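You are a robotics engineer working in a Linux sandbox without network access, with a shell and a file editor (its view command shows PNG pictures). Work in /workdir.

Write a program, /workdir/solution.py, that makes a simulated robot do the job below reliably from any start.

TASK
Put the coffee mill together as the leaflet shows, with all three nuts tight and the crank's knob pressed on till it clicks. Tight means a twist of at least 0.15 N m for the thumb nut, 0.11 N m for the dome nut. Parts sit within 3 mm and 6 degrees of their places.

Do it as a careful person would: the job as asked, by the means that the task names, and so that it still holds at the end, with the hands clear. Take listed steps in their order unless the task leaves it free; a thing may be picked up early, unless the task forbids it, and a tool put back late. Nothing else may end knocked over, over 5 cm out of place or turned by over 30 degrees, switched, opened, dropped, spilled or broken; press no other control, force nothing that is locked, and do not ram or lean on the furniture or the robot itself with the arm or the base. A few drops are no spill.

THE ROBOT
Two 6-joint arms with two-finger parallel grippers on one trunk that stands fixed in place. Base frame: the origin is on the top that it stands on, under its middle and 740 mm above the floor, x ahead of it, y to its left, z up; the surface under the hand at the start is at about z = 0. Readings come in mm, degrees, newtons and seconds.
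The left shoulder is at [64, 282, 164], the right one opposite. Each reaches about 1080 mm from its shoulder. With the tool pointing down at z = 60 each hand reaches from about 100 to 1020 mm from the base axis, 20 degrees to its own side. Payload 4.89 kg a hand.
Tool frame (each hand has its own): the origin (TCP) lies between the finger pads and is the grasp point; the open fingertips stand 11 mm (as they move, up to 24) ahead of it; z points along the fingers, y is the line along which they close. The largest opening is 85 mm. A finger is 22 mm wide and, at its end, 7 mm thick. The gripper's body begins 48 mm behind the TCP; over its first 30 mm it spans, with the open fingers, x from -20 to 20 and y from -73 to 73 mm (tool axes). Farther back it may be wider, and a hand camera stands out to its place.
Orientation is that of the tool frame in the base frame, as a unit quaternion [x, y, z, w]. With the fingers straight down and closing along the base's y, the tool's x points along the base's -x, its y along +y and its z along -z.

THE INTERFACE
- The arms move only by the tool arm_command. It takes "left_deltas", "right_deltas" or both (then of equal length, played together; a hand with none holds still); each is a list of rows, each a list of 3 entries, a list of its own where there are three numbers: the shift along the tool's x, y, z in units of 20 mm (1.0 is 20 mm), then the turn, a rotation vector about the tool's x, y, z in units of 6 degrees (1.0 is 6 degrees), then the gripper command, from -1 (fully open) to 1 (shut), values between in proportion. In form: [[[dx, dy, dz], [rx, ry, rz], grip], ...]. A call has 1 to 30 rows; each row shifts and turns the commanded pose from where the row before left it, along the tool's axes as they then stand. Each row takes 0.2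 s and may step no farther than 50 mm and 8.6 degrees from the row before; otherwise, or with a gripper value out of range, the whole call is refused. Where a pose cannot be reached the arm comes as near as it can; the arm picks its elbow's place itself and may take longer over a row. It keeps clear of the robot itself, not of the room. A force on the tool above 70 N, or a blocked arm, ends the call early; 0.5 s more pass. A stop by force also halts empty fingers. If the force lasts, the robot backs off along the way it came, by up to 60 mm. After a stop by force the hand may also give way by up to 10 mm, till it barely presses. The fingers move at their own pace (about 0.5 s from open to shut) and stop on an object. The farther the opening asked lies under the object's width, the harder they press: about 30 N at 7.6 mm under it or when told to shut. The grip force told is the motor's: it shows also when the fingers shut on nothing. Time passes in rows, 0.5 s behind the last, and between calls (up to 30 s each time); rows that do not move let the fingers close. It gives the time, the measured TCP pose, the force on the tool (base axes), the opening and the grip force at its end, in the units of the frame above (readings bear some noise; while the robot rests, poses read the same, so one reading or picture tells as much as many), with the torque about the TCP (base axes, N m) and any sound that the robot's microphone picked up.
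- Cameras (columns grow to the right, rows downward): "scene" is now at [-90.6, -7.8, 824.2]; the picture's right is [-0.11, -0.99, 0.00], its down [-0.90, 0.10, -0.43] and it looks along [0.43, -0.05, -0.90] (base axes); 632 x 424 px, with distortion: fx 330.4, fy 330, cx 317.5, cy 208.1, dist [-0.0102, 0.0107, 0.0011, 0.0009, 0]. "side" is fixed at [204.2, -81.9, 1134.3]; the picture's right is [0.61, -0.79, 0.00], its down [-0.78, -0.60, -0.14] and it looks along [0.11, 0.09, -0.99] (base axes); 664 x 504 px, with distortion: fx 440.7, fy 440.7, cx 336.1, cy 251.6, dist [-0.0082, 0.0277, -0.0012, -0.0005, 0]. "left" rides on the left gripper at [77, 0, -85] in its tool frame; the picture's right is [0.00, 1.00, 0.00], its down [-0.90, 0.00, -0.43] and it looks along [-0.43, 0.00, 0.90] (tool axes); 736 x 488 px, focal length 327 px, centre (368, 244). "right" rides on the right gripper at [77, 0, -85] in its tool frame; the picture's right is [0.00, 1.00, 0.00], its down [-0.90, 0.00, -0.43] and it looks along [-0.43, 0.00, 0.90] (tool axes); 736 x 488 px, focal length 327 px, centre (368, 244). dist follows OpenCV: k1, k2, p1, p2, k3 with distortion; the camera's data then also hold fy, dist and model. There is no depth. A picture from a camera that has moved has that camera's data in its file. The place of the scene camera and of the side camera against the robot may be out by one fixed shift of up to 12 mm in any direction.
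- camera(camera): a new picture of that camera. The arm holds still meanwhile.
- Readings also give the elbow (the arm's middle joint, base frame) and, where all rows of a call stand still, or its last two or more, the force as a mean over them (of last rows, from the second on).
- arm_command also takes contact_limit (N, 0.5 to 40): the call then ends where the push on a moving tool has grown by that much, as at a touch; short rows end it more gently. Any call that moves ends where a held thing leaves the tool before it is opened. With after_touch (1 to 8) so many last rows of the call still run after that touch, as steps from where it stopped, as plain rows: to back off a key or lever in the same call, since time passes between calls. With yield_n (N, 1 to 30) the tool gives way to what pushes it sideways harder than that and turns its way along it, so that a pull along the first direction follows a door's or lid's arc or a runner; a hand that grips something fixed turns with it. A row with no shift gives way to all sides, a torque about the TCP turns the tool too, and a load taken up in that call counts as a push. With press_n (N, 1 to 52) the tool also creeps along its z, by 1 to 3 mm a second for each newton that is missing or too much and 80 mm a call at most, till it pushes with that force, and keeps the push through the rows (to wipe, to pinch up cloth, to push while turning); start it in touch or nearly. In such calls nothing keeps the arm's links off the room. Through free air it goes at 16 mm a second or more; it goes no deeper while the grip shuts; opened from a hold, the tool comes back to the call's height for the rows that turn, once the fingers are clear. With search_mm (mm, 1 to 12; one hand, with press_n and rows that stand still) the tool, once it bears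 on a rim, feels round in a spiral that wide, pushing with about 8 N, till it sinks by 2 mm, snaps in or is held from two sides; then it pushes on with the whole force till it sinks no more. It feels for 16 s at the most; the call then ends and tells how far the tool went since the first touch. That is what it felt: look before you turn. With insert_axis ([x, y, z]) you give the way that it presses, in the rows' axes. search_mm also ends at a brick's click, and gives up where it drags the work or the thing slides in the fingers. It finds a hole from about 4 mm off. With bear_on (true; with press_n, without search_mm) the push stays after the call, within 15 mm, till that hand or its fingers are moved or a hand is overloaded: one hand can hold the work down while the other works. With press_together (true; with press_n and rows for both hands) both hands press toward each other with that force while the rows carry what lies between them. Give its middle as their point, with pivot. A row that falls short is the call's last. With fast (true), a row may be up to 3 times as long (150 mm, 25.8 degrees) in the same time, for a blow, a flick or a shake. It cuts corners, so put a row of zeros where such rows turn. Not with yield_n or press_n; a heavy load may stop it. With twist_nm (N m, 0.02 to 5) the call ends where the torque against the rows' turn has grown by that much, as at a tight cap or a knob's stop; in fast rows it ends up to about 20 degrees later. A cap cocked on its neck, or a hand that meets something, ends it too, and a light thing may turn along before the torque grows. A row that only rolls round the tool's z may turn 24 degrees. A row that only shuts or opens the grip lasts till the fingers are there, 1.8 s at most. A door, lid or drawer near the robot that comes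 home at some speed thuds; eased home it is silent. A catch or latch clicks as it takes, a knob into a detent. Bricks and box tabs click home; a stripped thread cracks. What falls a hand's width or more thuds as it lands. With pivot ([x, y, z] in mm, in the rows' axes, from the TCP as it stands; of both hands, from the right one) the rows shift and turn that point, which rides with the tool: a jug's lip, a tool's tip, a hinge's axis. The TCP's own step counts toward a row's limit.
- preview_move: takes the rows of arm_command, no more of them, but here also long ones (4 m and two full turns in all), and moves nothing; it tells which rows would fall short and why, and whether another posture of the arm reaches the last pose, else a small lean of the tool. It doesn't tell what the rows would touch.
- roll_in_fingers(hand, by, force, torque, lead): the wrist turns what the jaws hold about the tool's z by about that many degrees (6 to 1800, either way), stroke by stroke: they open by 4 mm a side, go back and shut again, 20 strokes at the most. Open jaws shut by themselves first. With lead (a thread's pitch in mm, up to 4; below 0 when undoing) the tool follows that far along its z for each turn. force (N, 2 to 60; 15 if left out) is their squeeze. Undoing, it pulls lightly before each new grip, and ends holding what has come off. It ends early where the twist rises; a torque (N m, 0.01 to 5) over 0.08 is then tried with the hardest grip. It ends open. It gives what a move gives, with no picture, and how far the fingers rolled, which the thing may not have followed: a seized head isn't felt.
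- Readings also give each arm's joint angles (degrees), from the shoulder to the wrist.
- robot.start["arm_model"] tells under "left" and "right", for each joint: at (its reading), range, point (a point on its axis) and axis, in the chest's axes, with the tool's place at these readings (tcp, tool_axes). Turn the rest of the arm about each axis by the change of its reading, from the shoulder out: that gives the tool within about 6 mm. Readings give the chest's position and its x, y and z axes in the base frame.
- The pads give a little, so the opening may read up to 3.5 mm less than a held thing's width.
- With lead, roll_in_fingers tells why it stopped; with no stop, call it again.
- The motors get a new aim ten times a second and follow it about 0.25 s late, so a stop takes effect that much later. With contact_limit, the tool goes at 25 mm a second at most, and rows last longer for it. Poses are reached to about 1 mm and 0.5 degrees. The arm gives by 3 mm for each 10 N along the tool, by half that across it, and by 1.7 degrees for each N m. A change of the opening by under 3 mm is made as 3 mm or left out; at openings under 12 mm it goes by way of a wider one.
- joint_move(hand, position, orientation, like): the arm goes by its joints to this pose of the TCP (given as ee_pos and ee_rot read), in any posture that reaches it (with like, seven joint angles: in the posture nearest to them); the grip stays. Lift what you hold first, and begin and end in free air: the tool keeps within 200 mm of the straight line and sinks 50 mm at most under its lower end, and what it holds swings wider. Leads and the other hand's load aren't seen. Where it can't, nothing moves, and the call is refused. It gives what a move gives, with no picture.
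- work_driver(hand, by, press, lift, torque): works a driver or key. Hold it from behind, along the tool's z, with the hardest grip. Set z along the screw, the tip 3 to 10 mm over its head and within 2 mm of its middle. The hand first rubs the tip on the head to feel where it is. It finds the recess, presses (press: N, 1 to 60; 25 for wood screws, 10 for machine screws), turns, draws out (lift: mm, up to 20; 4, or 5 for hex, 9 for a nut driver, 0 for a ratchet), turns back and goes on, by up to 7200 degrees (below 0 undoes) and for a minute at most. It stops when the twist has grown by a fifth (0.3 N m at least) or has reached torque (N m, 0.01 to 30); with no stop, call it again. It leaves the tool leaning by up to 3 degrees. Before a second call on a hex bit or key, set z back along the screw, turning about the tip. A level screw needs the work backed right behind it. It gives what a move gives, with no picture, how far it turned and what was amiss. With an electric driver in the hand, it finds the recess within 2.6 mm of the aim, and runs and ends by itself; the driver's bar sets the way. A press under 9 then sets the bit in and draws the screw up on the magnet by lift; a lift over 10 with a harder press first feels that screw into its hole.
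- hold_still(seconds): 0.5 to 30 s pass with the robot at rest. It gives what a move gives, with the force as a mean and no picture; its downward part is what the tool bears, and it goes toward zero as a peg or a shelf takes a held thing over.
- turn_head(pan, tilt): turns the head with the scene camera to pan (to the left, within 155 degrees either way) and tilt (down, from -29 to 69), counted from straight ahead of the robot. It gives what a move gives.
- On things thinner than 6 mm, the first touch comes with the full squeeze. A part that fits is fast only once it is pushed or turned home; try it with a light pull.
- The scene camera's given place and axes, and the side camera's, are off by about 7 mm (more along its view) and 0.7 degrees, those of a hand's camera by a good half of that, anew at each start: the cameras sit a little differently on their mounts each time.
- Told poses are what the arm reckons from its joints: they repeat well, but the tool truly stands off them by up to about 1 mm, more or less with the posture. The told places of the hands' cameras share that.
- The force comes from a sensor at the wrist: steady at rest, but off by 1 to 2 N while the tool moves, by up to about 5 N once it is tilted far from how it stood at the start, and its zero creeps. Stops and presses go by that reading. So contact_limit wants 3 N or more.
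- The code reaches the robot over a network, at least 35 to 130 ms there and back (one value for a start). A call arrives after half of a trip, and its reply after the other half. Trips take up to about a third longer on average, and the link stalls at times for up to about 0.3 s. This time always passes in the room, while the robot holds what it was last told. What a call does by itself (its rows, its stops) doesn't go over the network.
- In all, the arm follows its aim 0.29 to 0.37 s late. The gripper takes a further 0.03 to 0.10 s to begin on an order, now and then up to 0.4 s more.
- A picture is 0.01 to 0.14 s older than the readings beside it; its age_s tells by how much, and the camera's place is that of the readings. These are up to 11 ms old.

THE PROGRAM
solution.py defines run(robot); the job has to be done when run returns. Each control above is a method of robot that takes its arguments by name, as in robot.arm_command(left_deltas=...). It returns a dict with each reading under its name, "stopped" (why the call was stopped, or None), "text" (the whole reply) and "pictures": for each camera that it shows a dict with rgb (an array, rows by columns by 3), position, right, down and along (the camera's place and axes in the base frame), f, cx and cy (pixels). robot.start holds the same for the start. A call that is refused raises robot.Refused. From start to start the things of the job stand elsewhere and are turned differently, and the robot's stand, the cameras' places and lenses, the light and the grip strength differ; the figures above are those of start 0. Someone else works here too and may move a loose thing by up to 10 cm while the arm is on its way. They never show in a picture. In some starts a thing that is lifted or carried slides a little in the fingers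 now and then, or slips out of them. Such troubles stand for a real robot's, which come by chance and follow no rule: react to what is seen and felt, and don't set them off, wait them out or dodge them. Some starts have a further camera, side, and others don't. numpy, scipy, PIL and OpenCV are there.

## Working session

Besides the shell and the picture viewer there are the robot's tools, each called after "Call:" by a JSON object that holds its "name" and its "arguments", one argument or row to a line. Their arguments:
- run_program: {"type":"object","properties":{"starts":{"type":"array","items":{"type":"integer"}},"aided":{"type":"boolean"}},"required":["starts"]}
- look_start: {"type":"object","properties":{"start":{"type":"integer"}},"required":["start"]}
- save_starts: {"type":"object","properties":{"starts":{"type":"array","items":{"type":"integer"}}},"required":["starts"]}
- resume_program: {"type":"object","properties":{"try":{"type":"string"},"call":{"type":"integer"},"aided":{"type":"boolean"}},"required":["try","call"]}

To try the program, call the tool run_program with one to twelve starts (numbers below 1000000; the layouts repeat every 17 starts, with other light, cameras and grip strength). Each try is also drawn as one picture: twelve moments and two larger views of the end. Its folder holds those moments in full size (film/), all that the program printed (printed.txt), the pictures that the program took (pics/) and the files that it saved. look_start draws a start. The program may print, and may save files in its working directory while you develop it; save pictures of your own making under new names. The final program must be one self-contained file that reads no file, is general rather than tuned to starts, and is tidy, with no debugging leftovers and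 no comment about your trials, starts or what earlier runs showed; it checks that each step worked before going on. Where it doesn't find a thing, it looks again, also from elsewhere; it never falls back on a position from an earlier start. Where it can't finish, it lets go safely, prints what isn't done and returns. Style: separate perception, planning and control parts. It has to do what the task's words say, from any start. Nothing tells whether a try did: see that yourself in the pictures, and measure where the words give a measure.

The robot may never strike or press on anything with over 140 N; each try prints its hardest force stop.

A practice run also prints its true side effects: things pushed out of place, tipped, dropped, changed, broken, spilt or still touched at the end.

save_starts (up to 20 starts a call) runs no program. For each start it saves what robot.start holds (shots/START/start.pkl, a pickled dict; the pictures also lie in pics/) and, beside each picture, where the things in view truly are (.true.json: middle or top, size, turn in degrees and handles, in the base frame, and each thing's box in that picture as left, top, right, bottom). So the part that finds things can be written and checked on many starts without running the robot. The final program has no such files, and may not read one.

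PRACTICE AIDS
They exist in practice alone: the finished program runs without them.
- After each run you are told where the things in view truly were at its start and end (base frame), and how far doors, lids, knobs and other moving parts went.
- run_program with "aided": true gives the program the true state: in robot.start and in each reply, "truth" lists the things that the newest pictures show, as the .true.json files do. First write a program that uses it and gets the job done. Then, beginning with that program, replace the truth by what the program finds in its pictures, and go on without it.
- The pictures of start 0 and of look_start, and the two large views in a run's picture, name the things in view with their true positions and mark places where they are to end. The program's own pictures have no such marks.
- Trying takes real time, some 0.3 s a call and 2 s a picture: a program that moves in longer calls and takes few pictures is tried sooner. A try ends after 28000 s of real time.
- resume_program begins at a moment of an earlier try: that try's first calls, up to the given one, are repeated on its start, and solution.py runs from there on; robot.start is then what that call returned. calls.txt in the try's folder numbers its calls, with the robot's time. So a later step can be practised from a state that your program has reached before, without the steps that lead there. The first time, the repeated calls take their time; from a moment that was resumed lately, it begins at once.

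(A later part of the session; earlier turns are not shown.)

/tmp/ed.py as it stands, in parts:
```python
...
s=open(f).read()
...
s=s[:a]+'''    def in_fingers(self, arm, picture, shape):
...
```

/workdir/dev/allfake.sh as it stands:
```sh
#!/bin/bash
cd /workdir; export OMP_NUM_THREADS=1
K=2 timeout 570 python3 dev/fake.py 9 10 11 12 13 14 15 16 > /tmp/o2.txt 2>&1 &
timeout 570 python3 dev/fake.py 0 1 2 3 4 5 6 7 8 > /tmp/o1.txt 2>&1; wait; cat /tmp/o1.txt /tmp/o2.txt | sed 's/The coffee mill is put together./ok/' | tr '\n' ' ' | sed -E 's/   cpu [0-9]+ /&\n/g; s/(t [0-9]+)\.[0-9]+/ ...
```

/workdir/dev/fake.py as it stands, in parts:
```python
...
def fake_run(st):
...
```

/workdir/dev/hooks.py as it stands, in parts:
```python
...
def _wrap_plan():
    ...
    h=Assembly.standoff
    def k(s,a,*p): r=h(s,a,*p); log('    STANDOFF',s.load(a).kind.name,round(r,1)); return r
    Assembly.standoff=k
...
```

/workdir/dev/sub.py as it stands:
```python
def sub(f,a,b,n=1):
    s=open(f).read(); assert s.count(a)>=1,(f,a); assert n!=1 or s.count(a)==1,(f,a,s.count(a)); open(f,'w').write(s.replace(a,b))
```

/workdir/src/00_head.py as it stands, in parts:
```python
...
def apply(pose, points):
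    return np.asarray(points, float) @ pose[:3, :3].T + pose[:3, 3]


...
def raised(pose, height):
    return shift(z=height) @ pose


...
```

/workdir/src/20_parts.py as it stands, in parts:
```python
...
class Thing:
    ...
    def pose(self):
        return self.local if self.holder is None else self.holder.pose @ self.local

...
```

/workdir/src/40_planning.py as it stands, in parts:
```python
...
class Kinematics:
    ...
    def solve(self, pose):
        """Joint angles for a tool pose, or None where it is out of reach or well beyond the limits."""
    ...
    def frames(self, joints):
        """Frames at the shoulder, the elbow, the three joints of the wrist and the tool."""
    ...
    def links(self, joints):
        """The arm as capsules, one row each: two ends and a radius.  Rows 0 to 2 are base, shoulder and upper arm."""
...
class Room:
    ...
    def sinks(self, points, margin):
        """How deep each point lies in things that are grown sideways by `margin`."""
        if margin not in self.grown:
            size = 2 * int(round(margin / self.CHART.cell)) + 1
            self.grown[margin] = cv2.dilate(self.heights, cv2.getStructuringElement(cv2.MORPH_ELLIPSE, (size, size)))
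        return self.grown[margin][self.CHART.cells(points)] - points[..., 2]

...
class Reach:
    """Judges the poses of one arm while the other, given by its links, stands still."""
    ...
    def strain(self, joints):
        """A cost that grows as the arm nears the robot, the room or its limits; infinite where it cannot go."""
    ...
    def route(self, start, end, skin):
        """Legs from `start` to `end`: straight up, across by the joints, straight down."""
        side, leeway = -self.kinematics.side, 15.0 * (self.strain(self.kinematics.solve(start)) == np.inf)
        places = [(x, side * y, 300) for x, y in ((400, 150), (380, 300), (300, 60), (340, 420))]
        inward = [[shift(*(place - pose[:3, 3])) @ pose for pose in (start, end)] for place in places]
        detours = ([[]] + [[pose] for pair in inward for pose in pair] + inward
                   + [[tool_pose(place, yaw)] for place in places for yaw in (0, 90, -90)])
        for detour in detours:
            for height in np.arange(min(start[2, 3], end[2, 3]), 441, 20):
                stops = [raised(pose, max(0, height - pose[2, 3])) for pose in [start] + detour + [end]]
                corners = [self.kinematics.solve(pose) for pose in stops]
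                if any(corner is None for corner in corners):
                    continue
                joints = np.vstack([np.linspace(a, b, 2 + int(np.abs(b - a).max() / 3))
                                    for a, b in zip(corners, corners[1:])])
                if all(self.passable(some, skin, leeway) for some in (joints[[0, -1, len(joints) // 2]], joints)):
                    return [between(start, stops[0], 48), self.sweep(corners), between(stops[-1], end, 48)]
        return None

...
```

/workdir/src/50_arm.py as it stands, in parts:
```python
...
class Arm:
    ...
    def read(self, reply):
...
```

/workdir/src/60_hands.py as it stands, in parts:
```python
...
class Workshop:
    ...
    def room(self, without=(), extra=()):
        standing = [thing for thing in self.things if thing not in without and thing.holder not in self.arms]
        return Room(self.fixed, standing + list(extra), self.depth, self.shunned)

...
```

```bash
cd /workdir && cat > /tmp/a.py <<'E'
import sys; __name__='m'
exec(open('/workdir/dev/fake.py').read())
np.set_printoptions(precision=1,suppress=True,linewidth=160)
os.chdir('/tmp/fk3')
_route=Reach.route
def route(s,start,end,skin):
    r=_route(s,start,end,skin)
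    if r is None:
        k=s.kinematics; print('start',k.solve(start),s.strain(k.solve(start)),'end',k.solve(end),s.strain(k.solve(end)))
        for h in range(30,441,40):
            c=[k.solve(raised(p,max(0,h-p[2,3]))) for p in (start,end)]
            if c[0] is None or c[1] is None: print(h,c); continue
            out=[]
            for j in np.linspace(*c,14):
                pts=apply(k.frames(j)[5],skin); L=k.links(j)
                out.append(f"{s.room.sinks(pts,20).max():.0f}/{s.strain(j):.1f}")
            print(h,*out)
        sys.exit()
    return r
Reach.route=route
fake_run(11)
E
python /tmp/a.py
```

```text
11 start [ 63.7  60.6  45.7 102.3  69.4  79. ] 2.1726923169489796 end [ 36.1  -3.  117.5 127.3  73.2 128. ] 0.0
30 -0/2.2 -28/0.7 -54/0.6 -79/0.0 -94/0.0 -114/0.0 -132/0.0 -148/0.0 -155/0.0 -88/0.0 -39/0.0 -43/0.0 -15/0.0 -14/0.0
70 -40/2.0 -64/1.6 -87/1.4 -107/0.0 -120/0.0 -136/0.0 -150/0.0 -163/0.0 -166/0.0 -98/0.0 -46/0.0 -47/0.0 -17/0.0 -14/0.0
110 -80/1.4 -100/2.3 -119/1.8 -137/0.4 -145/0.0 -158/0.0 -170/0.0 -179/0.0 -179/0.0 -108/0.0 -53/0.0 -52/0.0 -19/0.0 -14/0.0
150 -120/1.7 -137/inf -153/2.9 -167/1.1 -172/0.0 -181/0.0 -190/0.0 -196/0.0 -195/0.0 -120/0.0 -61/0.0 -57/0.0 -22/0.0 -14/0.0
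190 -160/inf -174/inf -187/inf -197/1.5 -200/0.0 -206/0.0 -211/0.0 -214/0.0 -216/0.0 -131/0.0 -71/0.0 -63/0.0 -25/0.0 -14/0.0
230 -200/inf -213/inf -224/inf -233/2.0 -233/1.0 -237/0.0 -240/0.0 -240/0.0 -246/0.0 -164/0.0 -106/0.0 -78/0.0 -36/0.0 -22/0.0
270 [None, array([ 36.1,  -5.5, 112.3, 119.5,  73.2, 128. ])]
310 [None, array([ 36.1,  -6.9, 107.5, 113.4,  73.2, 128. ])]
350 [None, array([ 36.1,  -7.6, 102.2, 107.4,  73.2, 128. ])]
390 [None, array([ 36.1,  -7.8,  96.5, 101.5,  73.2, 128. ])]
430 [None, array([ 36.1,  -7.4,  90.3,  95.7,  73.2, 128. ])]
```

```bash
cd /workdir && cat > /tmp/e.py <<'E'
exec(open('dev/sub.py').read())
P='src/40_planning.py'
sub(P,'''        for detour in detours:
            for height in np.arange(min(start[2, 3], end[2, 3]), 441, 20):
                stops = [raised(pose, max(0, height - pose[2, 3])) for pose in [start] + detour + [end]]
''','''        for detour, lift in itertools.product(detours, (0, 40)):
            for height in np.arange(min(start[2, 3], end[2, 3]) + lift, 441, 20):
                stops = [raised(pose, max(lift, height - pose[2, 3])) for pose in [start] + detour + [end]]
''')
E
python /tmp/e.py; ./build.sh dev/hooks.py dev/exp7.py; dev/allfake.sh
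```

```text
2542 solution.py
0 ok t 721 calls 315 cpu 50    cpu 50 
1 ok t 697 calls 303 cpu 87    cpu 38 
2 ok t 692 calls 305 cpu 116    cpu 29 
3 ok t 647 calls 290 cpu 148    cpu 33 
4 ok t 739 calls 325 cpu 188    cpu 40 
5 ok t 687 calls 303 cpu 218    cpu 30 
6 ok t 705 calls 308 cpu 257    cpu 40 
7 ok t 788 calls 349 cpu 307    cpu 51 
8 ok t 758 calls 336 cpu 354    cpu 47 
9 ok t 705 calls 307 cpu 47    cpu 48 
10 ok t 688 calls 301 cpu 84    cpu 37 
11 ok t 736 calls 319 cpu 123    cpu 40 
12 ok t 659 calls 286 cpu 146    cpu 24 
13 ok t 696 calls 309 cpu 180    cpu 34 
14 ok t 706 calls 309 cpu 213    cpu 33 
15 ok t 731 calls 318 cpu 258    cpu 45 
16 ok t 687 calls 299 cpu 285    cpu 28 
```

Call:
{"name": "run_program", "arguments": {
  "starts": [123,117,34,35,36,37,39,40,41,45,42,43],
  "aided": true
}}

```text
start 123: the program ran to its end; ended at 960 s after 361 calls; force stops 0; side effects: none; picture: runs/020_start123/film.png
truly, at the start (base frame, mm): coffee mill case middle [238.0, -101.0, 74.0], turned 112.0 degrees; grounds drawer middle [219.0, 95.0, 23.0], turned 47.0 degrees; burr shaft middle [179.0, -291.0, 58.0], turned 180.0 degrees; ring burr middle [492.0, -488.0, 10.0], turned 178.0 degrees; copper hopper middle [420.0, -223.0, 20.0], turned -83.0 degrees; mill bridge middle [480.0, -42.0, 5.0], turned 82.0 degrees; nylon bush middle [429.0, 200.0, 5.0], turned 142.0 degrees; setting wheel middle [388.0, -415.0, 4.0], turned 124.0 degrees; mill crank middle [409.0, 257.0, 13.0], turned 8.0 degrees; thumb nut middle [206.0, 284.0, 7.0], turned 17.0 degrees; thumb nut middle [485.0, 119.0, 7.0], turned 73.0 degrees; dome nut middle [394.0, -23.0, 10.0], turned 7.0 degrees; crank knob middle [346.0, -494.0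, 15.0], turned 37.0 degrees; mill leaflet middle [627.0, -124.0, 133.0], turned -90.0 degrees
truly, at the end (base frame, mm): coffee mill case middle [238.0, -102.0, 74.0], turned 116.0 degrees; grounds drawer middle [256.0, -94.0, 37.0], turned 116.0 degrees; burr shaft middle [238.0, -103.0, 121.0], turned 19.0 degrees; ring burr middle [239.0, -102.0, 90.0], turned -97.0 degrees; copper hopper middle [239.0, -103.0, 107.0], turned -47.0 degrees; mill bridge middle [239.0, -103.0, 134.0], turned 116.0 degrees; nylon bush middle [238.0, -103.0, 143.0], turned 136.0 degrees; setting wheel middle [238.0, -104.0, 152.0], turned -123.0 degrees; mill crank middle [200.0, -121.0, 170.0], turned -154.0 degrees; thumb nut middle [263.0, -152.0, 146.0], turned 117.0 degrees; thumb nut middle [214.0, -53.0, 146.0], turned -14.0 degrees; dome nut middle [237.0, -103.0, 180.0], turned -54.0 degrees; crank knob middle [160.0, -141.0, 187.0], turned 80.0 degrees; spacer sleeve middle [445.0, 435.0, 22.0], turned 90.0 degrees; espresso coffee pod middle [345.0, 465.0, 22.0], turned -81.0 degrees; espresso coffee pod middle [345.0, 383.0, 22.0], turned -64.0 degrees
The coffee mill is put together.
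t 960.2 calls 361 cpu 195

start 117: the program ran to its end; ended at 1264 s after 454 calls; force stops 0; side effects: none; picture: runs/020_start117/film.png
truly, at the start (base frame, mm): coffee mill case middle [265.0, -157.0, 74.0], turned -94.0 degrees; grounds drawer middle [241.0, 191.0, 23.0], turned -91.0 degrees; burr shaft middle [115.0, -9.0, 58.0], turned -10.0 degrees; ring burr middle [275.0, 22.0, 10.0], turned 119.0 degrees; copper hopper middle [395.0, -310.0, 20.0], turned -165.0 degrees; mill bridge middle [374.0, 365.0, 5.0], turned 15.0 degrees; nylon bush middle [117.0, 146.0, 5.0], turned -52.0 degrees; setting wheel middle [183.0, 27.0, 4.0], turned -63.0 degrees; mill crank middle [223.0, 356.0, 13.0], turned -47.0 degrees; thumb nut middle [349.0, 92.0, 7.0], turned 28.0 degrees; thumb nut middle [398.0, 104.0, 7.0], turned -143.0 degrees; dome nut middle [64.0, -215.0, 10.0], turned 87.0 degrees; crank knob middle [233.0, -396.0, 15.0], turned -8.0 degrees; mill leaflet middle [572.0, 11.0, 133.0], turned -87.0 degrees
truly, at the end (base frame, mm): coffee mill case middle [346.0, -74.0, 74.0], turned -70.0 degrees; grounds drawer middle [328.0, -80.0, 37.0], turned -70.0 degrees; burr shaft middle [347.0, -73.0, 121.0], turned 13.0 degrees; ring burr middle [347.0, -73.0, 90.0], turned 141.0 degrees; copper hopper middle [347.0, -73.0, 107.0], turned -104.0 degrees; mill bridge middle [346.0, -72.0, 134.0], turned -70.0 degrees; nylon bush middle [347.0, -73.0, 143.0], turned -113.0 degrees; setting wheel middle [347.0, -73.0, 152.0], turned -75.0 degrees; mill crank middle [387.0, -59.0, 170.0], turned 19.0 degrees; thumb nut middle [365.0, -125.0, 146.0], turned 137.0 degrees; thumb nut middle [328.0, -22.0, 146.0], turned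 29.0 degrees; dome nut middle [348.0, -73.0, 180.0], turned 6.0 degrees; crank knob middle [428.0, -45.0, 188.0], turned -39.0 degrees; spacer sleeve middle [395.0, 535.0, 22.0], turned 90.0 degrees; espresso coffee pod middle [295.0, 483.0, 22.0], turned -64.0 degrees; tap leaflet middle [384.0, -720.0, 133.0], turned -90.0 degrees
Trying again: the burr shaft slipped out of the fingers.
Trying again: the bridge is not as it seemed: the fingers closed to 0.0 mm on it.
Trying again: the crank slipped out of the fingers.
Trying again: the knob has slid in the fingers.
The coffee mill is put together.
t 1263.5 calls 454 cpu 240

start 34: the program ran to its end; ended at 1041 s after 396 calls; force stops 0; side effects: none; picture: runs/020_start34/film.png
truly, at the start (base frame, mm): coffee mill case middle [254.0, 8.0, 74.0], turned -93.0 degrees; grounds drawer middle [187.0, 174.0, 23.0], turned 173.0 degrees; burr shaft middle [227.0, -297.0, 58.0], turned -33.0 degrees; ring burr middle [193.0, -399.0, 10.0], turned -124.0 degrees; copper hopper middle [200.0, -177.0, 20.0], turned -120.0 degrees; mill bridge middle [290.0, 375.0, 5.0], turned -177.0 degrees; nylon bush middle [190.0, 358.0, 5.0], turned 119.0 degrees; setting wheel middle [355.0, -335.0, 4.0], turned -175.0 degrees; mill crank middle [131.0, 1.0, 13.0], turned 87.0 degrees; thumb nut middle [365.0, 263.0, 7.0], turned -144.0 degrees; thumb nut middle [314.0, 159.0, 7.0], turned -19.0 degrees; dome nut middle [369.0, -246.0, 10.0], turned 171.0 degrees; crank knob middle [324.0, -187.0, 15.0], turned 84.0 degrees; mill leaflet middle [561.0, 9.0, 133.0], turned -93.0 degrees; spacer sleeve middle [395.0, 535.0, 22.0], turned 90.0 degrees
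truly, at the end (base frame, mm): coffee mill case middle [342.0, 16.0, 74.0], turned -124.0 degrees; grounds drawer middle [326.0, 27.0, 37.0], turned -124.0 degrees; burr shaft middle [342.0, 16.0, 121.0], turned 49.0 degrees; ring burr middle [342.0, 16.0, 90.0], turned -82.0 degrees; copper hopper middle [342.0, 16.0, 107.0], turned -94.0 degrees; mill bridge middle [342.0, 17.0, 134.0], turned 56.0 degrees; nylon bush middle [342.0, 16.0, 143.0], turned 26.0 degrees; setting wheel middle [343.0, 16.0, 152.0], turned 160.0 degrees; mill crank middle [377.0, -7.0, 171.0], turned -35.0 degrees; thumb nut middle [373.0, 61.0, 146.0], turned 32.0 degrees; thumb nut middle [311.0, -30.0, 146.0], turned -102.0 degrees; dome nut middle [343.0, 16.0, 180.0], turned 46.0 degrees; crank knob middle [413.0, -32.0, 188.0], turned 56.0 degrees; spacer sleeve middle [395.0, 535.0, 22.0], turned 90.0 degrees; espresso coffee pod middle [295.0, 483.0, 22.0], turned -64.0 degrees; espresso coffee pod middle [295.0, 565.0, 22.0], turned -81.0 degrees
Trying again: the thumb nut is not as it seemed: the fingers closed to 0.0 mm on it.
The coffee mill is put together.
t 1041.3 calls 396 cpu 207

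start 35: the program ran to its end; ended at 1033 s after 367 calls; force stops 0; side effects: none; picture: runs/020_start35/film.png
truly, at the start (base frame, mm): coffee mill case middle [333.0, -72.0, 74.0], turned -97.0 degrees; grounds drawer middle [374.0, 89.0, 23.0], turned 87.0 degrees; burr shaft middle [329.0, -273.0, 58.0], turned 61.0 degrees; ring burr middle [150.0, 50.0, 10.0], turned 44.0 degrees; copper hopper middle [524.0, -351.0, 20.0], turned -133.0 degrees; mill bridge middle [252.0, 116.0, 5.0], turned -85.0 degrees; nylon bush middle [451.0, -12.0, 5.0], turned 54.0 degrees; setting wheel middle [208.0, -305.0, 4.0], turned -131.0 degrees; mill crank middle [125.0, 178.0, 13.0], turned -52.0 degrees; thumb nut middle [439.0, 193.0, 7.0], turned 86.0 degrees; thumb nut middle [304.0, 254.0, 7.0], turned -147.0 degrees; dome nut middle [219.0, -198.0, 10.0], turned -88.0 degrees; crank knob middle [322.0, -354.0, 15.0], turned -60.0 degrees; mill leaflet middle [623.0, -26.0, 133.0], turned -88.0 degrees
truly, at the end (base frame, mm): coffee mill case middle [334.0, -73.0, 74.0], turned -89.0 degrees; grounds drawer middle [314.0, -74.0, 37.0], turned -90.0 degrees; burr shaft middle [334.0, -73.0, 121.0], turned 174.0 degrees; ring burr middle [334.0, -73.0, 90.0], turned 135.0 degrees; copper hopper middle [334.0, -73.0, 107.0], turned -57.0 degrees; mill bridge middle [334.0, -72.0, 134.0], turned -89.0 degrees; nylon bush middle [335.0, -73.0, 143.0], turned 39.0 degrees; setting wheel middle [335.0, -73.0, 152.0], turned -147.0 degrees; mill crank middle [377.0, -72.0, 170.0], turned 0.0 degrees; thumb nut middle [334.0, -128.0, 146.0], turned -167.0 degrees; thumb nut middle [333.0, -18.0, 146.0], turned -100.0 degrees; dome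 nut middle [336.0, -72.0, 180.0], turned 161.0 degrees; crank knob middle [421.0, -72.0, 187.0], turned -98.0 degrees; spacer sleeve middle [445.0, 485.0, 22.0], turned 90.0 degrees; espresso coffee pod middle [345.0, 433.0, 22.0], turned -64.0 degrees; espresso coffee pod middle [345.0, 515.0, 22.0], turned -81.0 degrees
The coffee mill is put together.
t 1033.3 calls 367 cpu 204

start 36: the program ran to its end; ended at 1014 s after 360 calls; force stops 0; side effects: none; picture: runs/020_start36/film.png
truly, at the start (base frame, mm): coffee mill case middle [412.0, -80.0, 74.0], turned -1.0 degrees; grounds drawer middle [198.0, 64.0, 23.0], turned -91.0 degrees; burr shaft middle [309.0, -155.0, 58.0], turned -165.0 degrees; ring burr middle [574.0, -364.0, 10.0], turned -31.0 degrees; copper hopper middle [435.0, -337.0, 20.0], turned 90.0 degrees; mill bridge middle [348.0, 159.0, 5.0], turned 76.0 degrees; nylon bush middle [92.0, 264.0, 5.0], turned -50.0 degrees; setting wheel middle [228.0, -307.0, 4.0], turned 133.0 degrees; mill crank middle [455.0, 246.0, 13.0], turned 106.0 degrees; thumb nut middle [207.0, -40.0, 7.0], turned -8.0 degrees; thumb nut middle [305.0, 352.0, 7.0], turned 164.0 degrees; dome nut middle [147.0, -190.0, 10.0], turned 40.0 degrees; crank knob middle [351.0, -244.0, 15.0], turned 84.0 degrees; mill leaflet middle [618.0, -22.0, 133.0], turned -87.0 degrees; tap leaflet middle [434.0, -770.0, 133.0], turned -90.0 degrees
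truly, at the end (base frame, mm): coffee mill case middle [398.0, 3.0, 74.0], turned 13.0 degrees; grounds drawer middle [402.0, -16.0, 37.0], turned 12.0 degrees; burr shaft middle [397.0, 4.0, 121.0], turned 5.0 degrees; ring burr middle [397.0, 3.0, 90.0], turned 57.0 degrees; copper hopper middle [398.0, 3.0, 107.0], turned 90.0 degrees; mill bridge middle [397.0, 4.0, 134.0], turned 13.0 degrees; nylon bush middle [397.0, 5.0, 143.0], turned -72.0 degrees; setting wheel middle [397.0, 5.0, 152.0], turned 59.0 degrees; mill crank middle [388.0, 46.0, 170.0], turned 102.0 degrees; thumb nut middle [451.0, 15.0, 146.0], turned 173.0 degrees; thumb nut middle [344.0, -9.0, 146.0], turned -91.0 degrees; dome nut middle [397.0, 6.0, 180.0], turned 10.0 degrees; crank knob middle [379.0, 89.0, 187.0], turned -168.0 degrees; spacer sleeve middle [445.0, 485.0, 22.0], turned 90.0 degrees; espresso coffee pod middle [345.0, 433.0, 22.0], turned -64.0 degrees; espresso coffee pod middle [345.0, 515.0, 22.0], turned -81.0 degrees
Trying again: the bridge is no longer in its place.
The coffee mill is put together.
t 1013.5 calls 360 cpu 190

start 37: the program ran to its end; ended at 1027 s after 364 calls; force stops 0; side effects: none; picture: runs/020_start37/film.png
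truly, at the start (base frame, mm): coffee mill case middle [346.0, 45.0, 74.0], turned -99.0 degrees; grounds drawer middle [192.0, 4.0, 23.0], turned 178.0 degrees; burr shaft middle [87.0, -37.0, 58.0], turned -69.0 degrees; ring burr middle [417.0, 175.0, 10.0], turned -77.0 degrees; copper hopper middle [435.0, -93.0, 20.0], turned -91.0 degrees; mill bridge middle [426.0, 444.0, 5.0], turned 3.0 degrees; nylon bush middle [202.0, 153.0, 5.0], turned -90.0 degrees; setting wheel middle [335.0, -199.0, 4.0], turned 146.0 degrees; mill crank middle [168.0, 252.0, 13.0], turned 173.0 degrees; thumb nut middle [377.0, 383.0, 7.0], turned 9.0 degrees; thumb nut middle [300.0, 209.0, 7.0], turned 30.0 degrees; dome nut middle [457.0, -180.0, 10.0], turned -179.0 degrees; crank knob middle [186.0, -220.0, 15.0], turned 17.0 degrees; mill leaflet middle [623.0, 61.0, 133.0], turned -88.0 degrees; espresso coffee pod middle [345.0, 533.0, 22.0], turned -64.0 degrees; spacer sleeve middle [445.0, 585.0, 22.0], turned 90.0 degrees
truly, at the end (base frame, mm): coffee mill case middle [349.0, 45.0, 74.0], turned -104.0 degrees; grounds drawer middle [330.0, 50.0, 37.0], turned -104.0 degrees; burr shaft middle [349.0, 45.0, 121.0], turned 158.0 degrees; ring burr middle [348.0, 45.0, 90.0], turned -27.0 degrees; copper hopper middle [349.0, 45.0, 107.0], turned -129.0 degrees; mill bridge middle [349.0, 46.0, 135.0], turned -105.0 degrees; nylon bush middle [350.0, 45.0, 143.0], turned -120.0 degrees; setting wheel middle [350.0, 45.0, 152.0], turned 124.0 degrees; mill crank middle [391.0, 34.0, 170.0], turned -16.0 degrees; thumb nut middle [362.0, 98.0, 146.0], turned 130.0 degrees; thumb nut middle [335.0, -8.0, 146.0], turned -130.0 degrees; dome nut middle [351.0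, 45.0, 180.0], turned -93.0 degrees; crank knob middle [433.0, 22.0, 187.0], turned -151.0 degrees; tap leaflet middle [434.0, -670.0, 133.0], turned -90.0 degrees; espresso coffee pod middle [345.0, 533.0, 22.0], turned -64.0 degrees; spacer sleeve middle [445.0, 585.0, 22.0], turned 90.0 degrees
Trying again: the ring burr is no longer in its place.
The coffee mill is put together.
t 1027.0 calls 364 cpu 204

start 39: the program ran to its end; ended at 961 s after 357 calls; force stops 0; side effects: none; picture: runs/020_start39/film.png
truly, at the start (base frame, mm): coffee mill case middle [346.0, -7.0, 74.0], turned 57.0 degrees; grounds drawer middle [81.0, 187.0, 23.0], turned 47.0 degrees; burr shaft middle [399.0, -381.0, 58.0], turned -173.0 degrees; ring burr middle [234.0, -341.0, 10.0], turned -92.0 degrees; copper hopper middle [386.0, -177.0, 20.0], turned -77.0 degrees; mill bridge middle [496.0, 264.0, 5.0], turned 63.0 degrees; nylon bush middle [374.0, 123.0, 5.0], turned 12.0 degrees; setting wheel middle [198.0, -75.0, 4.0], turned -136.0 degrees; mill crank middle [321.0, 233.0, 13.0], turned 74.0 degrees; thumb nut middle [472.0, 50.0, 7.0], turned 27.0 degrees; thumb nut middle [223.0, 10.0, 7.0], turned 89.0 degrees; dome nut middle [224.0, -160.0, 10.0], turned 116.0 degrees; crank knob middle [478.0, -320.0, 15.0], turned 117.0 degrees; mill leaflet middle [619.0, -90.0, 133.0], turned -90.0 degrees
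truly, at the end (base frame, mm): coffee mill case middle [381.0, -21.0, 74.0], turned -136.0 degrees; grounds drawer middle [368.0, -7.0, 37.0], turned -136.0 degrees; burr shaft middle [381.0, -21.0, 121.0], turned -142.0 degrees; ring burr middle [381.0, -21.0, 90.0], turned -78.0 degrees; copper hopper middle [381.0, -20.0, 107.0], turned -42.0 degrees; mill bridge middle [381.0, -20.0, 134.0], turned 45.0 degrees; nylon bush middle [381.0, -21.0, 143.0], turned -19.0 degrees; setting wheel middle [381.0, -21.0, 152.0], turned -168.0 degrees; mill crank middle [410.0, -51.0, 171.0], turned -46.0 degrees; thumb nut middle [420.0, 18.0, 146.0], turned 126.0 degrees; thumb nut middle [341.0, -59.0, 146.0], turned -123.0 degrees; dome nut middle [381.0, -21.0, 180.0], turned -3.0 degrees; crank knob middle [441.0, -82.0, 188.0], turned 117.0 degrees; spacer sleeve middle [445.0, 435.0, 22.0], turned 90.0 degrees; espresso coffee pod middle [345.0, 465.0, 22.0], turned -81.0 degrees; espresso coffee pod middle [345.0, 383.0, 22.0], turned -64.0 degrees
Trying again: the hopper is no longer in its place.
The coffee mill is put together.
t 960.8 calls 357 cpu 193

start 40: the program ran to its end; ended at 892 s after 332 calls; force stops 0; side effects: none; picture: runs/020_start40/film.png
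truly, at the start (base frame, mm): coffee mill case middle [405.0, 19.0, 74.0], turned -75.0 degrees; grounds drawer middle [169.0, 88.0, 23.0], turned -85.0 degrees; burr shaft middle [465.0, -112.0, 58.0], turned -128.0 degrees; ring burr middle [538.0, -253.0, 10.0], turned -92.0 degrees; copper hopper middle [100.0, -198.0, 20.0], turned -132.0 degrees; mill bridge middle [485.0, 332.0, 5.0], turned -31.0 degrees; nylon bush middle [226.0, 264.0, 5.0], turned -117.0 degrees; setting wheel middle [163.0, -13.0, 4.0], turned -104.0 degrees; mill crank middle [429.0, 181.0, 13.0], turned -96.0 degrees; thumb nut middle [328.0, 147.0, 7.0], turned -72.0 degrees; thumb nut middle [211.0, 402.0, 7.0], turned 88.0 degrees; dome nut middle [278.0, -127.0, 10.0], turned 102.0 degrees; crank knob middle [442.0, -326.0, 15.0], turned -3.0 degrees; mill leaflet middle [616.0, 48.0, 133.0], turned -89.0 degrees
truly, at the end (base frame, mm): coffee mill case middle [408.0, 20.0, 74.0], turned -77.0 degrees; grounds drawer middle [389.0, 16.0, 37.0], turned -77.0 degrees; burr shaft middle [409.0, 21.0, 121.0], turned -175.0 degrees; ring burr middle [409.0, 21.0, 90.0], turned -19.0 degrees; copper hopper middle [410.0, 21.0, 107.0], turned 160.0 degrees; mill bridge middle [409.0, 21.0, 134.0], turned -78.0 degrees; nylon bush middle [409.0, 21.0, 143.0], turned -163.0 degrees; setting wheel middle [409.0, 21.0, 152.0], turned -92.0 degrees; mill crank middle [451.0, 30.0, 170.0], turned 12.0 degrees; thumb nut middle [420.0, -33.0, 146.0], turned 126.0 degrees; thumb nut middle [396.0, 74.0, 146.0], turned -132.0 degrees; dome nut middle [410.0, 21.0, 180.0], turned 113.0 degrees; crank knob middle [494.0, 39.0, 187.0], turned -78.0 degrees; espresso coffee pod middle [345.0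, 483.0, 22.0], turned -64.0 degrees; spacer sleeve middle [445.0, 535.0, 22.0], turned 90.0 degrees; espresso coffee pod middle [345.0, 565.0, 22.0], turned -81.0 degrees
The coffee mill is put together.
t 892.1 calls 332 cpu 182

start 41: the program ran to its end; ended at 1203 s after 442 calls; force stops 0; side effects: none; picture: runs/020_start41/film.png
truly, at the start (base frame, mm): coffee mill case middle [259.0, -37.0, 74.0], turned -81.0 degrees; grounds drawer middle [462.0, 380.0, 23.0], turned 65.0 degrees; burr shaft middle [194.0, -274.0, 10.0], turned 94.0 degrees; ring burr middle [118.0, -32.0, 10.0], turned -25.0 degrees; copper hopper middle [219.0, 137.0, 20.0], turned -171.0 degrees; mill bridge middle [422.0, 197.0, 5.0], turned -95.0 degrees; nylon bush middle [305.0, 95.0, 5.0], turned 106.0 degrees; setting wheel middle [268.0, -306.0, 4.0], turned -108.0 degrees; mill crank middle [229.0, 286.0, 13.0], turned 120.0 degrees; thumb nut middle [265.0, 390.0, 7.0], turned -38.0 degrees; thumb nut middle [28.0, 91.0, 7.0], turned 107.0 degrees; dome nut middle [184.0, -229.0, 10.0], turned -141.0 degrees; crank knob middle [394.0, -93.0, 15.0], turned 5.0 degrees; mill leaflet middle [562.0, 34.0, 133.0], turned -90.0 degrees; spacer sleeve middle [395.0, 535.0, 22.0], turned 90.0 degrees; espresso coffee pod middle [295.0, 483.0, 22.0], turned -64.0 degrees
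truly, at the end (base frame, mm): coffee mill case middle [279.0, -16.0, 74.0], turned -1.0 degrees; grounds drawer middle [278.0, -36.0, 37.0], turned -1.0 degrees; burr shaft middle [279.0, -16.0, 121.0], turned 171.0 degrees; ring burr middle [278.0, -15.0, 90.0], turned 4.0 degrees; copper hopper middle [278.0, -16.0, 107.0], turned -117.0 degrees; mill bridge middle [278.0, -16.0, 134.0], turned -1.0 degrees; nylon bush middle [278.0, -16.0, 143.0], turned 88.0 degrees; setting wheel middle [278.0, -16.0, 152.0], turned -54.0 degrees; mill crank middle [280.0, 26.0, 170.0], turned 87.0 degrees; thumb nut middle [224.0, -15.0, 146.0], turned 6.0 degrees; thumb nut middle [334.0, -17.0, 146.0], turned -63.0 degrees; dome nut middle [279.0, -15.0, 180.0], turned -21.0 degrees; crank knob middle [282.0, 70.0, 188.0], turned 36.0 degrees; spacer sleeve middle [395.0, 535.0, 22.0], turned 90.0 degrees; espresso coffee pod middle [295.0, 483.0, 22.0], turned -64.0 degrees; espresso coffee pod middle [295.0, 565.0, 22.0], turned -81.0 degrees
The coffee mill is put together.
t 1203.1 calls 442 cpu 249

start 45: the program ran to its end; ended at 1031 s after 381 calls; force stops 0; side effects: none; picture: runs/020_start45/film.png
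truly, at the start (base frame, mm): coffee mill case middle [330.0, -40.0, 74.0], turned -90.0 degrees; grounds drawer middle [271.0, 123.0, 23.0], turned 171.0 degrees; burr shaft middle [357.0, -201.0, 58.0], turned -57.0 degrees; ring burr middle [221.0, -425.0, 10.0], turned -44.0 degrees; copper hopper middle [470.0, -302.0, 20.0], turned 116.0 degrees; mill bridge middle [439.0, 320.0, 5.0], turned -106.0 degrees; nylon bush middle [314.0, 369.0, 5.0], turned -102.0 degrees; setting wheel middle [343.0, -296.0, 4.0], turned -81.0 degrees; mill crank middle [107.0, 234.0, 13.0], turned -130.0 degrees; thumb nut middle [246.0, 311.0, 7.0], turned 23.0 degrees; thumb nut middle [208.0, -78.0, 7.0], turned 28.0 degrees; dome nut middle [184.0, -224.0, 10.0], turned -153.0 degrees; crank knob middle [280.0, -181.0, 15.0], turned -129.0 degrees; mill leaflet middle [588.0, -8.0, 133.0], turned -91.0 degrees; espresso coffee pod middle [345.0, 433.0, 22.0], turned -64.0 degrees; spacer sleeve middle [445.0, 485.0, 22.0], turned 90.0 degrees
truly, at the end (base frame, mm): coffee mill case middle [335.0, -39.0, 74.0], turned -91.0 degrees; grounds drawer middle [315.0, -38.0, 37.0], turned -91.0 degrees; burr shaft middle [335.0, -39.0, 121.0], turned -9.0 degrees; ring burr middle [335.0, -39.0, 90.0], turned 30.0 degrees; copper hopper middle [336.0, -38.0, 107.0], turned 145.0 degrees; mill bridge middle [335.0, -38.0, 134.0], turned -91.0 degrees; nylon bush middle [335.0, -39.0, 143.0], turned -179.0 degrees; setting wheel middle [336.0, -39.0, 152.0], turned -100.0 degrees; mill crank middle [378.0, -40.0, 170.0], turned -2.0 degrees; thumb nut middle [335.0, 16.0, 146.0], turned -43.0 degrees; thumb nut middle [334.0, -94.0, 146.0], turned 57.0 degrees; dome nut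 middle [336.0, -39.0, 180.0], turned 93.0 degrees; crank knob middle [421.0, -42.0, 188.0], turned 7.0 degrees; spacer sleeve middle [445.0, 485.0, 22.0], turned 90.0 degrees; espresso coffee pod middle [345.0, 433.0, 22.0], turned -64.0 degrees; espresso coffee pod middle [345.0, 515.0, 22.0], turned -81.0 degrees
The coffee mill is put together.
t 1031.0 calls 381 cpu 204

start 42: the program ran to its end; ended at 1339 s after 499 calls; force stops 0; side effects: none; picture: runs/020_start42/film.png
truly, at the start (base frame, mm): coffee mill case middle [321.0, -197.0, 74.0], turned -38.0 degrees; grounds drawer middle [279.0, 180.0, 23.0], turned 172.0 degrees; burr shaft middle [188.0, -138.0, 58.0], turned -114.0 degrees; ring burr middle [118.0, -282.0, 10.0], turned 62.0 degrees; copper hopper middle [214.0, -440.0, 20.0], turned 61.0 degrees; mill bridge middle [317.0, 288.0, 5.0], turned -5.0 degrees; nylon bush middle [167.0, 108.0, 5.0], turned 12.0 degrees; setting wheel middle [94.0, -121.0, 4.0], turned -67.0 degrees; mill crank middle [91.0, 205.0, 13.0], turned 122.0 degrees; thumb nut middle [375.0, 203.0, 7.0], turned -4.0 degrees; thumb nut middle [315.0, -11.0, 7.0], turned -12.0 degrees; dome nut middle [298.0, 62.0, 10.0], turned 133.0 degrees; crank knob middle [439.0, -410.0, 15.0], turned 136.0 degrees; mill leaflet middle [553.0, -58.0, 133.0], turned -96.0 degrees; tap leaflet middle [384.0, -770.0, 133.0], turned -90.0 degrees
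truly, at the end (base frame, mm): coffee mill case middle [320.0, -35.0, 74.0], turned -2.0 degrees; grounds drawer middle [319.0, -54.0, 37.0], turned -2.0 degrees; burr shaft middle [320.0, -34.0, 121.0], turned -100.0 degrees; ring burr middle [319.0, -35.0, 90.0], turned -29.0 degrees; copper hopper middle [319.0, -35.0, 107.0], turned 128.0 degrees; mill bridge middle [320.0, -35.0, 134.0], turned -1.0 degrees; nylon bush middle [319.0, -34.0, 143.0], turned -44.0 degrees; setting wheel middle [319.0, -34.0, 152.0], turned -109.0 degrees; mill crank middle [322.0, 8.0, 170.0], turned 87.0 degrees; thumb nut middle [265.0, -33.0, 146.0], turned 85.0 degrees; thumb nut middle [375.0, -37.0, 146.0], turned 41.0 degrees; dome nut middle [319.0, -33.0, 180.0], turned 40.0 degrees; crank knob middle [324.0, 52.0, 187.0], turned 84.0 degrees; spacer sleeve middle [395.0, 485.0, 22.0], turned 90.0 degrees; espresso coffee pod middle [295.0, 433.0, 22.0], turned -64.0 degrees; espresso coffee pod middle [295.0, 515.0, 22.0], turned -81.0 degrees
Trying again: the crank slipped out of the fingers.
Trying again: the dome nut slipped out of the fingers.
Trying again: the dome nut slipped out of the fingers.
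The coffee mill is put together.
t 1338.6 calls 499 cpu 291

start 43: the program ran to its end; ended at 976 s after 350 calls; force stops 0; side effects: none; picture: runs/020_start43/film.png
truly, at the start (base frame, mm): coffee mill case middle [326.0, -39.0, 74.0], turned 90.0 degrees; grounds drawer middle [322.0, 106.0, 23.0], turned -85.0 degrees; burr shaft middle [205.0, 22.0, 58.0], turned 46.0 degrees; ring burr middle [288.0, -221.0, 10.0], turned 172.0 degrees; copper hopper middle [415.0, -206.0, 20.0], turned 145.0 degrees; mill bridge middle [498.0, 339.0, 5.0], turned -4.0 degrees; nylon bush middle [188.0, 108.0, 5.0], turned 59.0 degrees; setting wheel middle [185.0, -327.0, 4.0], turned -143.0 degrees; mill crank middle [448.0, 1.0, 13.0], turned 117.0 degrees; thumb nut middle [400.0, 269.0, 7.0], turned -143.0 degrees; thumb nut middle [390.0, 207.0, 7.0], turned -119.0 degrees; dome nut middle [145.0, -258.0, 10.0], turned -165.0 degrees; crank knob middle [383.0, -412.0, 15.0], turned -89.0 degrees; mill leaflet middle [611.0, 2.0, 133.0], turned -93.0 degrees; espresso coffee pod middle [345.0, 433.0, 22.0], turned -64.0 degrees; spacer sleeve middle [445.0, 485.0, 22.0], turned 90.0 degrees
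truly, at the end (base frame, mm): coffee mill case middle [341.0, -66.0, 74.0], turned -175.0 degrees; grounds drawer middle [338.0, -47.0, 37.0], turned -175.0 degrees; burr shaft middle [341.0, -66.0, 121.0], turned -1.0 degrees; ring burr middle [340.0, -66.0, 90.0], turned 176.0 degrees; copper hopper middle [341.0, -66.0, 107.0], turned 158.0 degrees; mill bridge middle [341.0, -66.0, 134.0], turned 5.0 degrees; nylon bush middle [342.0, -67.0, 143.0], turned 18.0 degrees; setting wheel middle [342.0, -67.0, 152.0], turned -180.0 degrees; mill crank middle [345.0, -109.0, 170.0], turned -85.0 degrees; thumb nut middle [396.0, -61.0, 146.0], turned -92.0 degrees; thumb nut middle [286.0, -70.0, 146.0], turned 29.0 degrees; dome nut middle [342.0, -68.0, 180.0], turned 77.0 degrees; crank knob middle [349.0, -152.0, 187.0], turned -69.0 degrees; spacer sleeve middle [445.0, 485.0, 22.0], turned 90.0 degrees; espresso coffee pod middle [345.0, 433.0, 22.0], turned -64.0 degrees; espresso coffee pod middle [345.0, 515.0, 22.0], turned -81.0 degrees
The coffee mill is put together.
t 975.5 calls 350 cpu 191
```

```bash
cd /workdir; for s in 123 117 34 35 36 37 39 40 41 45 42 43; do echo == $s; grep "\] roll" runs/020_start$s/log.txt | sed -e "s/.*'torque': //; s/, 'lead.*} pos/ /; s/gap.*| //" | cut -c1-230; done | head -60
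```

```text
== 123
0.22  (214.5 -52.8 163.3) F (1.1 0.8 -0.1) M (-0.10 0.15 -0.01) fingers rolled: 290.0 / strokes: 4 / stopped: the twist at the wrist rose to the torque asked for
0.22  (261.7 -152.0 163.9) F (-0.8 -0.5 0.7) M (0.05 -0.09 0.00) fingers rolled: 8.0 / strokes: 2 / stopped: the twist at the wrist rose to the torque asked for
0.17  (238.9 -103.3 194.7) F (-0.9 -1.2 0.4) M (0.14 -0.12 -0.01) fingers rolled: 40.0 / strokes: 2 / stopped: the twist at the wrist rose to the torque asked for
== 117
0.22  (358.0 -131.3 162.6) F (-0.7 -0.9 -0.1) M (0.14 -0.07 0.05) fingers rolled: 317.0 / strokes: 4 / stopped: the twist at the wrist rose to the torque asked for
0.22  (329.1 -24.3 162.6) F (-0.8 -0.4 -0.2) M (0.07 -0.10 0.04) fingers rolled: 291.0 / strokes: 4 / stopped: the twist at the wrist rose to the torque asked for
0.17  (346.4 -72.6 192.6) F (-1.0 -0.9 -1.2) M (0.16 -0.12 0.05) fingers rolled: 310.0 / strokes: 5 / stopped: the twist at the wrist rose to the torque asked for
== 34
0.22  (316.8 -30.8 163.2) F (0.7 0.1 0.1) M (-0.04 0.09 0.00) fingers rolled: 310.0 / strokes: 4 / stopped: the twist at the wrist rose to the torque asked for
0.22  (373.0 65.4 166.0) F (0.0 -0.5 0.0) M (0.04 -0.02 0.00) fingers rolled: 16.0 / strokes: 2 / stopped: the twist at the wrist rose to the torque asked for
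0.17  (342.3 16.6 194.2) F (0.7 0.4 0.1) M (-0.07 0.09 -0.04) fingers rolled: 306.0 / strokes: 4 / stopped: the twist at the wrist rose to the torque asked for
== 35
0.22  (334.1 -128.3 163.3) F (-1.1 -0.8 -0.4) M (0.11 -0.16 -0.01) fingers rolled: 287.0 / strokes: 4 / stopped: the twist at the wrist rose to the torque asked for
0.22  (331.6 -17.8 163.1) F (-1.3 -0.5 -1.1) M (0.06 -0.19 -0.01) fingers rolled: 609.0 / strokes: 6 / stopped: the twist at the wrist rose to the torque asked for
0.17  (334.7 -73.7 193.5) F (-0.3 -0.2 0.4) M (0.02 -0.01 -0.01) fingers rolled: 319.0 / strokes: 5 / stopped: the twist at the wrist rose to the torque asked for
== 36
0.22  (450.8 18.2 163.5) F (-0.2 0.1 -0.1) M (0.00 -0.01 0.02) fingers rolled: 620.0 / strokes: 6 / stopped: the twist at the wrist rose to the torque asked for
0.22  (343.4 -8.7 163.4) F (-0.4 0.1 -0.2) M (-0.02 -0.04 0.02) fingers rolled: 608.0 / strokes: 6 / stopped: the twist at the wrist rose to the torque asked for
0.17  (398.1 4.1 193.8) F (0.0 -0.2 1.0) M (0.03 -0.01 -0.02) fingers rolled: 304.0 / strokes: 5 / stopped: the twist at the wrist rose to the torque asked for
== 37
0.22  (341.9 -10.8 163.2) F (0.0 -0.3 -0.5) M (0.04 0.00 -0.02) fingers rolled: 611.0 / strokes: 6 / stopped: the twist at the wrist rose to the torque asked for
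0.22  (361.4 99.1 163.0) F (-0.3 -0.6 -0.4) M (0.09 -0.06 -0.02) fingers rolled: 289.0 / strokes: 4 / stopped: the twist at the wrist rose to the torque asked for
0.17  (348.4 45.0 194.1) F (0.1 -0.4 0.2) M (0.09 0.03 0.02) fingers rolled: 282.0 / strokes: 5 / stopped: the twist at the wrist rose to the torque asked for
== 39
0.22  (341.5 -59.2 163.1) F (0.3 -0.1 0.7) M (-0.01 0.07 0.00) fingers rolled: 612.0 / strokes: 6 / stopped: the twist at the wrist rose to the torque asked for
0.22  (419.7 18.1 166.4) F (0.1 0.3 0.8) M (-0.06 0.02 -0.01) fingers rolled: 0.0 / strokes: 2 / stopped: the twist at the wrist rose to the torque asked for
0.17  (380.8 -21.4 192.8) F (-0.5 0.7 -0.3) M (-0.11 -0.09 -0.05) fingers rolled: 284.0 / strokes: 4 / stopped: the twist at the wrist rose to the torque asked for
== 40
0.22  (422.7 -33.3 163.5) F (-0.5 -0.2 0.2) M (0.04 -0.08 0.02) fingers rolled: 285.0 / strokes: 4 / stopped: the twist at the wrist rose to the torque asked for
0.22  (396.7 74.2 166.1) F (-0.7 -0.6 -0.3) M (0.10 -0.12 0.01) fingers rolled: 19.0 / strokes: 2 / stopped: the twist at the wrist rose to the torque asked for
0.17  (408.1 21.9 193.4) F (-0.3 0.5 0.0) M (-0.06 -0.05 0.01) fingers rolled: 310.0 / strokes: 5 / stopped: the twist at the wrist rose to the torque asked for
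== 41
0.22  (334.9 -15.9 162.7) F (-0.2 -0.2 1.0) M (0.00 -0.02 0.05) fingers rolled: 292.0 / strokes: 4 / stopped: the twist at the wrist rose to the torque asked for
0.22  (223.9 -15.1 163.4) F (0.1 0.5 -0.6) M (0.00 0.00 -0.03) fingers rolled: 549.0 / strokes: 5 / stopped: the twist at the wrist rose to the torque asked for
0.17  (278.3 -15.6 192.6) F (-0.1 0.0 -0.6) M (0.07 -0.02 -0.01) fingers rolled: 556.0 / strokes: 8 / stopped: the twist at the wrist rose to the torque asked for
== 45
0.22  (334.0 -94.6 165.8) F (-0.3 0.3 -0.1) M (-0.03 -0.02 -0.03) fingers rolled: 40.0 / strokes: 2 / stopped: the twist at the wrist rose to the torque asked for
0.22  (334.8 16.1 162.8) F (0.2 0.1 0.1) M (-0.01 0.05 -0.01) fingers rolled: 648.0 / strokes: 6 / stopped: the twist at the wrist rose to the torque asked for
0.17  (334.3 -38.0 193.3) F (0.3 -0.4 0.1) M (0.06 0.05 -0.01) fingers rolled: 280.0 / strokes: 5 / stopped: the twist at the wrist rose to the torque asked for
== 42
0.22  (375.1 -34.5 166.2) F (0.3 -0.7 0.3) M (0.09 0.03 0.00) fingers rolled: 0.0 / strokes: 2 / stopped: the twist at the wrist rose to the torque asked for
0.22  (265.1 -33.3 164.7) F (0.0 0.0 0.3) M (-0.01 0.00 0.01) fingers rolled: 8.0 / strokes: 2 / stopped: the twist at the wrist rose to the torque asked for
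0.17  (320.1 -34.3 194.2) F (0.2 -0.3 0.9) M (0.05 0.03 0.00) fingers rolled: 26.0 / strokes: 2 / stopped: the twist at the wrist rose to the torque asked for
== 43
0.22  (285.3 -62.5 163.2) F (-0.2 0.6 0.0) M (-0.07 -0.02 0.00) fingers rolled: 592.0 / strokes: 6 / stopped: the twist at the wrist rose to the torque asked for
0.22  (396.0 -61.6 163.0) F (0.6 0.1 0.3) M (0.01 0.09 -0.01) fingers rolled: 316.0 / strokes: 4 / stopped: the twist at the wrist rose to the torque asked for
0.17  (341.8 -66.7 194.1) F (1.6 -0.2 -0.2) M (0.02 0.25 -0.02) fingers rolled: 597.0 / strokes: 7 / stopped: the twist at the wrist rose to the torque asked for
```

```bash
cd /workdir && for s in 123 117 34 35 36 37 39 40 41 45 42 43; do echo -n "== $s "; grep "TROUBLE\|STANDOFF\|search_mm" runs/020_start$s/log.txt | sed -e 's/arm_.*search_mm.*/SEARCH/; s/STANDOFF //; s/^\[\([0-9]*\) [0-9]*s\] */\1 /' | cut -c1-80 | tr '\n' ';'; echo; done; grep -h "heard" runs/020_*/log.txt | sed 's/.*heard/heard/' | cut -c1-60 | sort | uniq -c
```

```text
== 123 92 burr shaft 0.5;105 ring burr 1.6;119 hopper 0.5;133 bridge -0.1;149 thumb nut 5.8;191 thumb nut 7.7;220 bush 0.9;232 setting wheel 0.0;252 crank 0.4;274 dome nut 6.5;347 knob 14.2;348 SEARCH;349 knob 0.9;
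== 117 92 TROUBLE the burr shaft slipped out of the fingers;113 burr shaft 0.8;126 ring burr 1.4;140 hopper 1.5;150 TROUBLE the bridge is not as it seemed: the fingers closed to 0.0 mm on it;166 bridge 29.3;167 SEARCH;168 bridge 29.6;171 bridge 29.4;172 SEARCH;173 bridge 29.8;178 bridge 3.2;179 SEARCH;180 bridge -1.6;197 thumb nut 5.5;229 thumb nut 6.3;256 bush -0.8;267 setting wheel 8.6;268 SEARCH;269 setting wheel -0.6;296 TROUBLE the crank slipped out of the fingers;325 crank 9.4;326 SEARCH;327 crank -1.4;363 dome nut 5.5;432 TROUBLE the knob has slid in the fingers;450 knob -1.4;
== 34 93 burr shaft 1.5;115 ring burr 2.1;129 hopper 0.6;141 bridge 28.0;142 SEARCH;143 bridge 0.4;152 TROUBLE the thumb nut is not as it seemed: the fingers closed to 0.0 mm on i;178 thumb nut 6.3;210 thumb nut 6.1;249 bush 0.2;260 setting wheel 8.3;261 SEARCH;262 setting wheel 0.3;293 crank 9.5;294 SEARCH;295 crank 0.1;327 dome nut 5.9;384 knob 0.4;
== 35 85 burr shaft 0.5;99 ring burr 1.8;113 hopper 0.3;127 bridge -0.4;143 thumb nut 5.7;175 thumb nut 5.1;200 bush -0.8;221 setting wheel -0.1;250 crank -0.7;282 dome nut 5.5;355 knob -1.0;
== 36 83 burr shaft 0.2;97 ring burr 1.0;111 hopper 0.2;117 TROUBLE the bridge is no longer in its place;135 bridge -0.3;151 thumb nut 5.3;181 thumb nut 5.3;216 bush -0.1;237 setting wheel -0.9;257 crank 7.2;258 SEARCH;259 crank -1.0;292 dome nut 5.5;348 knob 0.2;
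== 37 72 burr shaft 4.3;73 SEARCH;74 burr shaft 4.0;78 burr shaft 3.6;79 SEARCH;80 burr shaft 2.7;87 TROUBLE the ring burr is no longer in its place;111 ring burr 6.7;112 SEARCH;113 ring burr 1.5;129 hopper 0.8;143 bridge 0.2;159 thumb nut 4.8;189 thumb nut 6.4;216 bush 0.3;227 setting wheel -1.6;257 crank -1.7;279 dome nut 5.6;352 knob -0.2;
== 39 48 TROUBLE the hopper is no longer in its place;104 burr shaft 0.8;117 ring burr 1.3;131 hopper 0.8;143 bridge 27.6;144 SEARCH;145 bridge 28.3;151 bridge 0.3;167 thumb nut 5.3;206 thumb nut 6.2;235 bush -0.2;246 setting wheel -1.5;266 crank 0.4;288 dome nut 6.2;345 knob 0.9;
== 40 70 burr shaft 1.3;83 ring burr 1.7;97 hopper 1.0;109 bridge 27.5;110 SEARCH;111 bridge 0.0;129 thumb nut 6.2;170 thumb nut 6.7;208 bush 0.1;219 setting wheel 1.0;240 crank 1.0;261 dome nut 5.6;317 knob 13.8;318 SEARCH;319 knob 0.4;
== 41 142 burr shaft 0.6;155 ring burr 2.1;169 hopper 1.0;192 bridge 0.0;211 thumb nut 6.1;246 thumb nut 4.9;271 bush -0.4;291 setting wheel -0.8;321 crank 8.8;322 SEARCH;323 crank 0.5;356 dome nut 4.5;428 knob 14.6;429 SEARCH;430 knob 1.5;
== 45 82 burr shaft 0.4;98 ring burr 1.1;112 hopper 0.8;126 bridge -0.4;142 thumb nut 8.6;185 thumb nut 5.2;211 bush 0.2;224 setting wheel 0.8;254 crank 0.3;288 dome nut 5.7;361 knob 0.1;
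== 42 106 burr shaft 0.5;129 ring burr 1.5;143 hopper 0.8;158 bridge -0.1;174 thumb nut 6.3;208 thumb nut 6.5;237 bush 0.1;248 setting wheel 0.3;264 TROUBLE the crank slipped out of the fingers;303 crank -0.8;327 TROUBLE the dome nut slipped out of the fingers;349 TROUBLE the dome nut slipped out of the fingers;409 dome nut 6.4;484 knob 13.3;485 SEARCH;486 knob -0.6;
== 43 83 burr shaft 0.5;97 ring burr 1.9;111 hopper -0.1;125 bridge 0.2;141 thumb nut 5.2;171 thumb nut 6.1;198 bush -0.7;218 setting wheel -0.7;249 crank -0.2;281 dome nut 5.2;336 knob 14.4;337 SEARCH;338 knob 0.4;
     11 heard: snap
      1 heard: snap / stopped in row 7 (right hand): the force on th
      1 heard: thud / stopped in row 11 (left hand): the held thing 
      1 heard: thud / stopped in row 14 (right hand): the held thing
```

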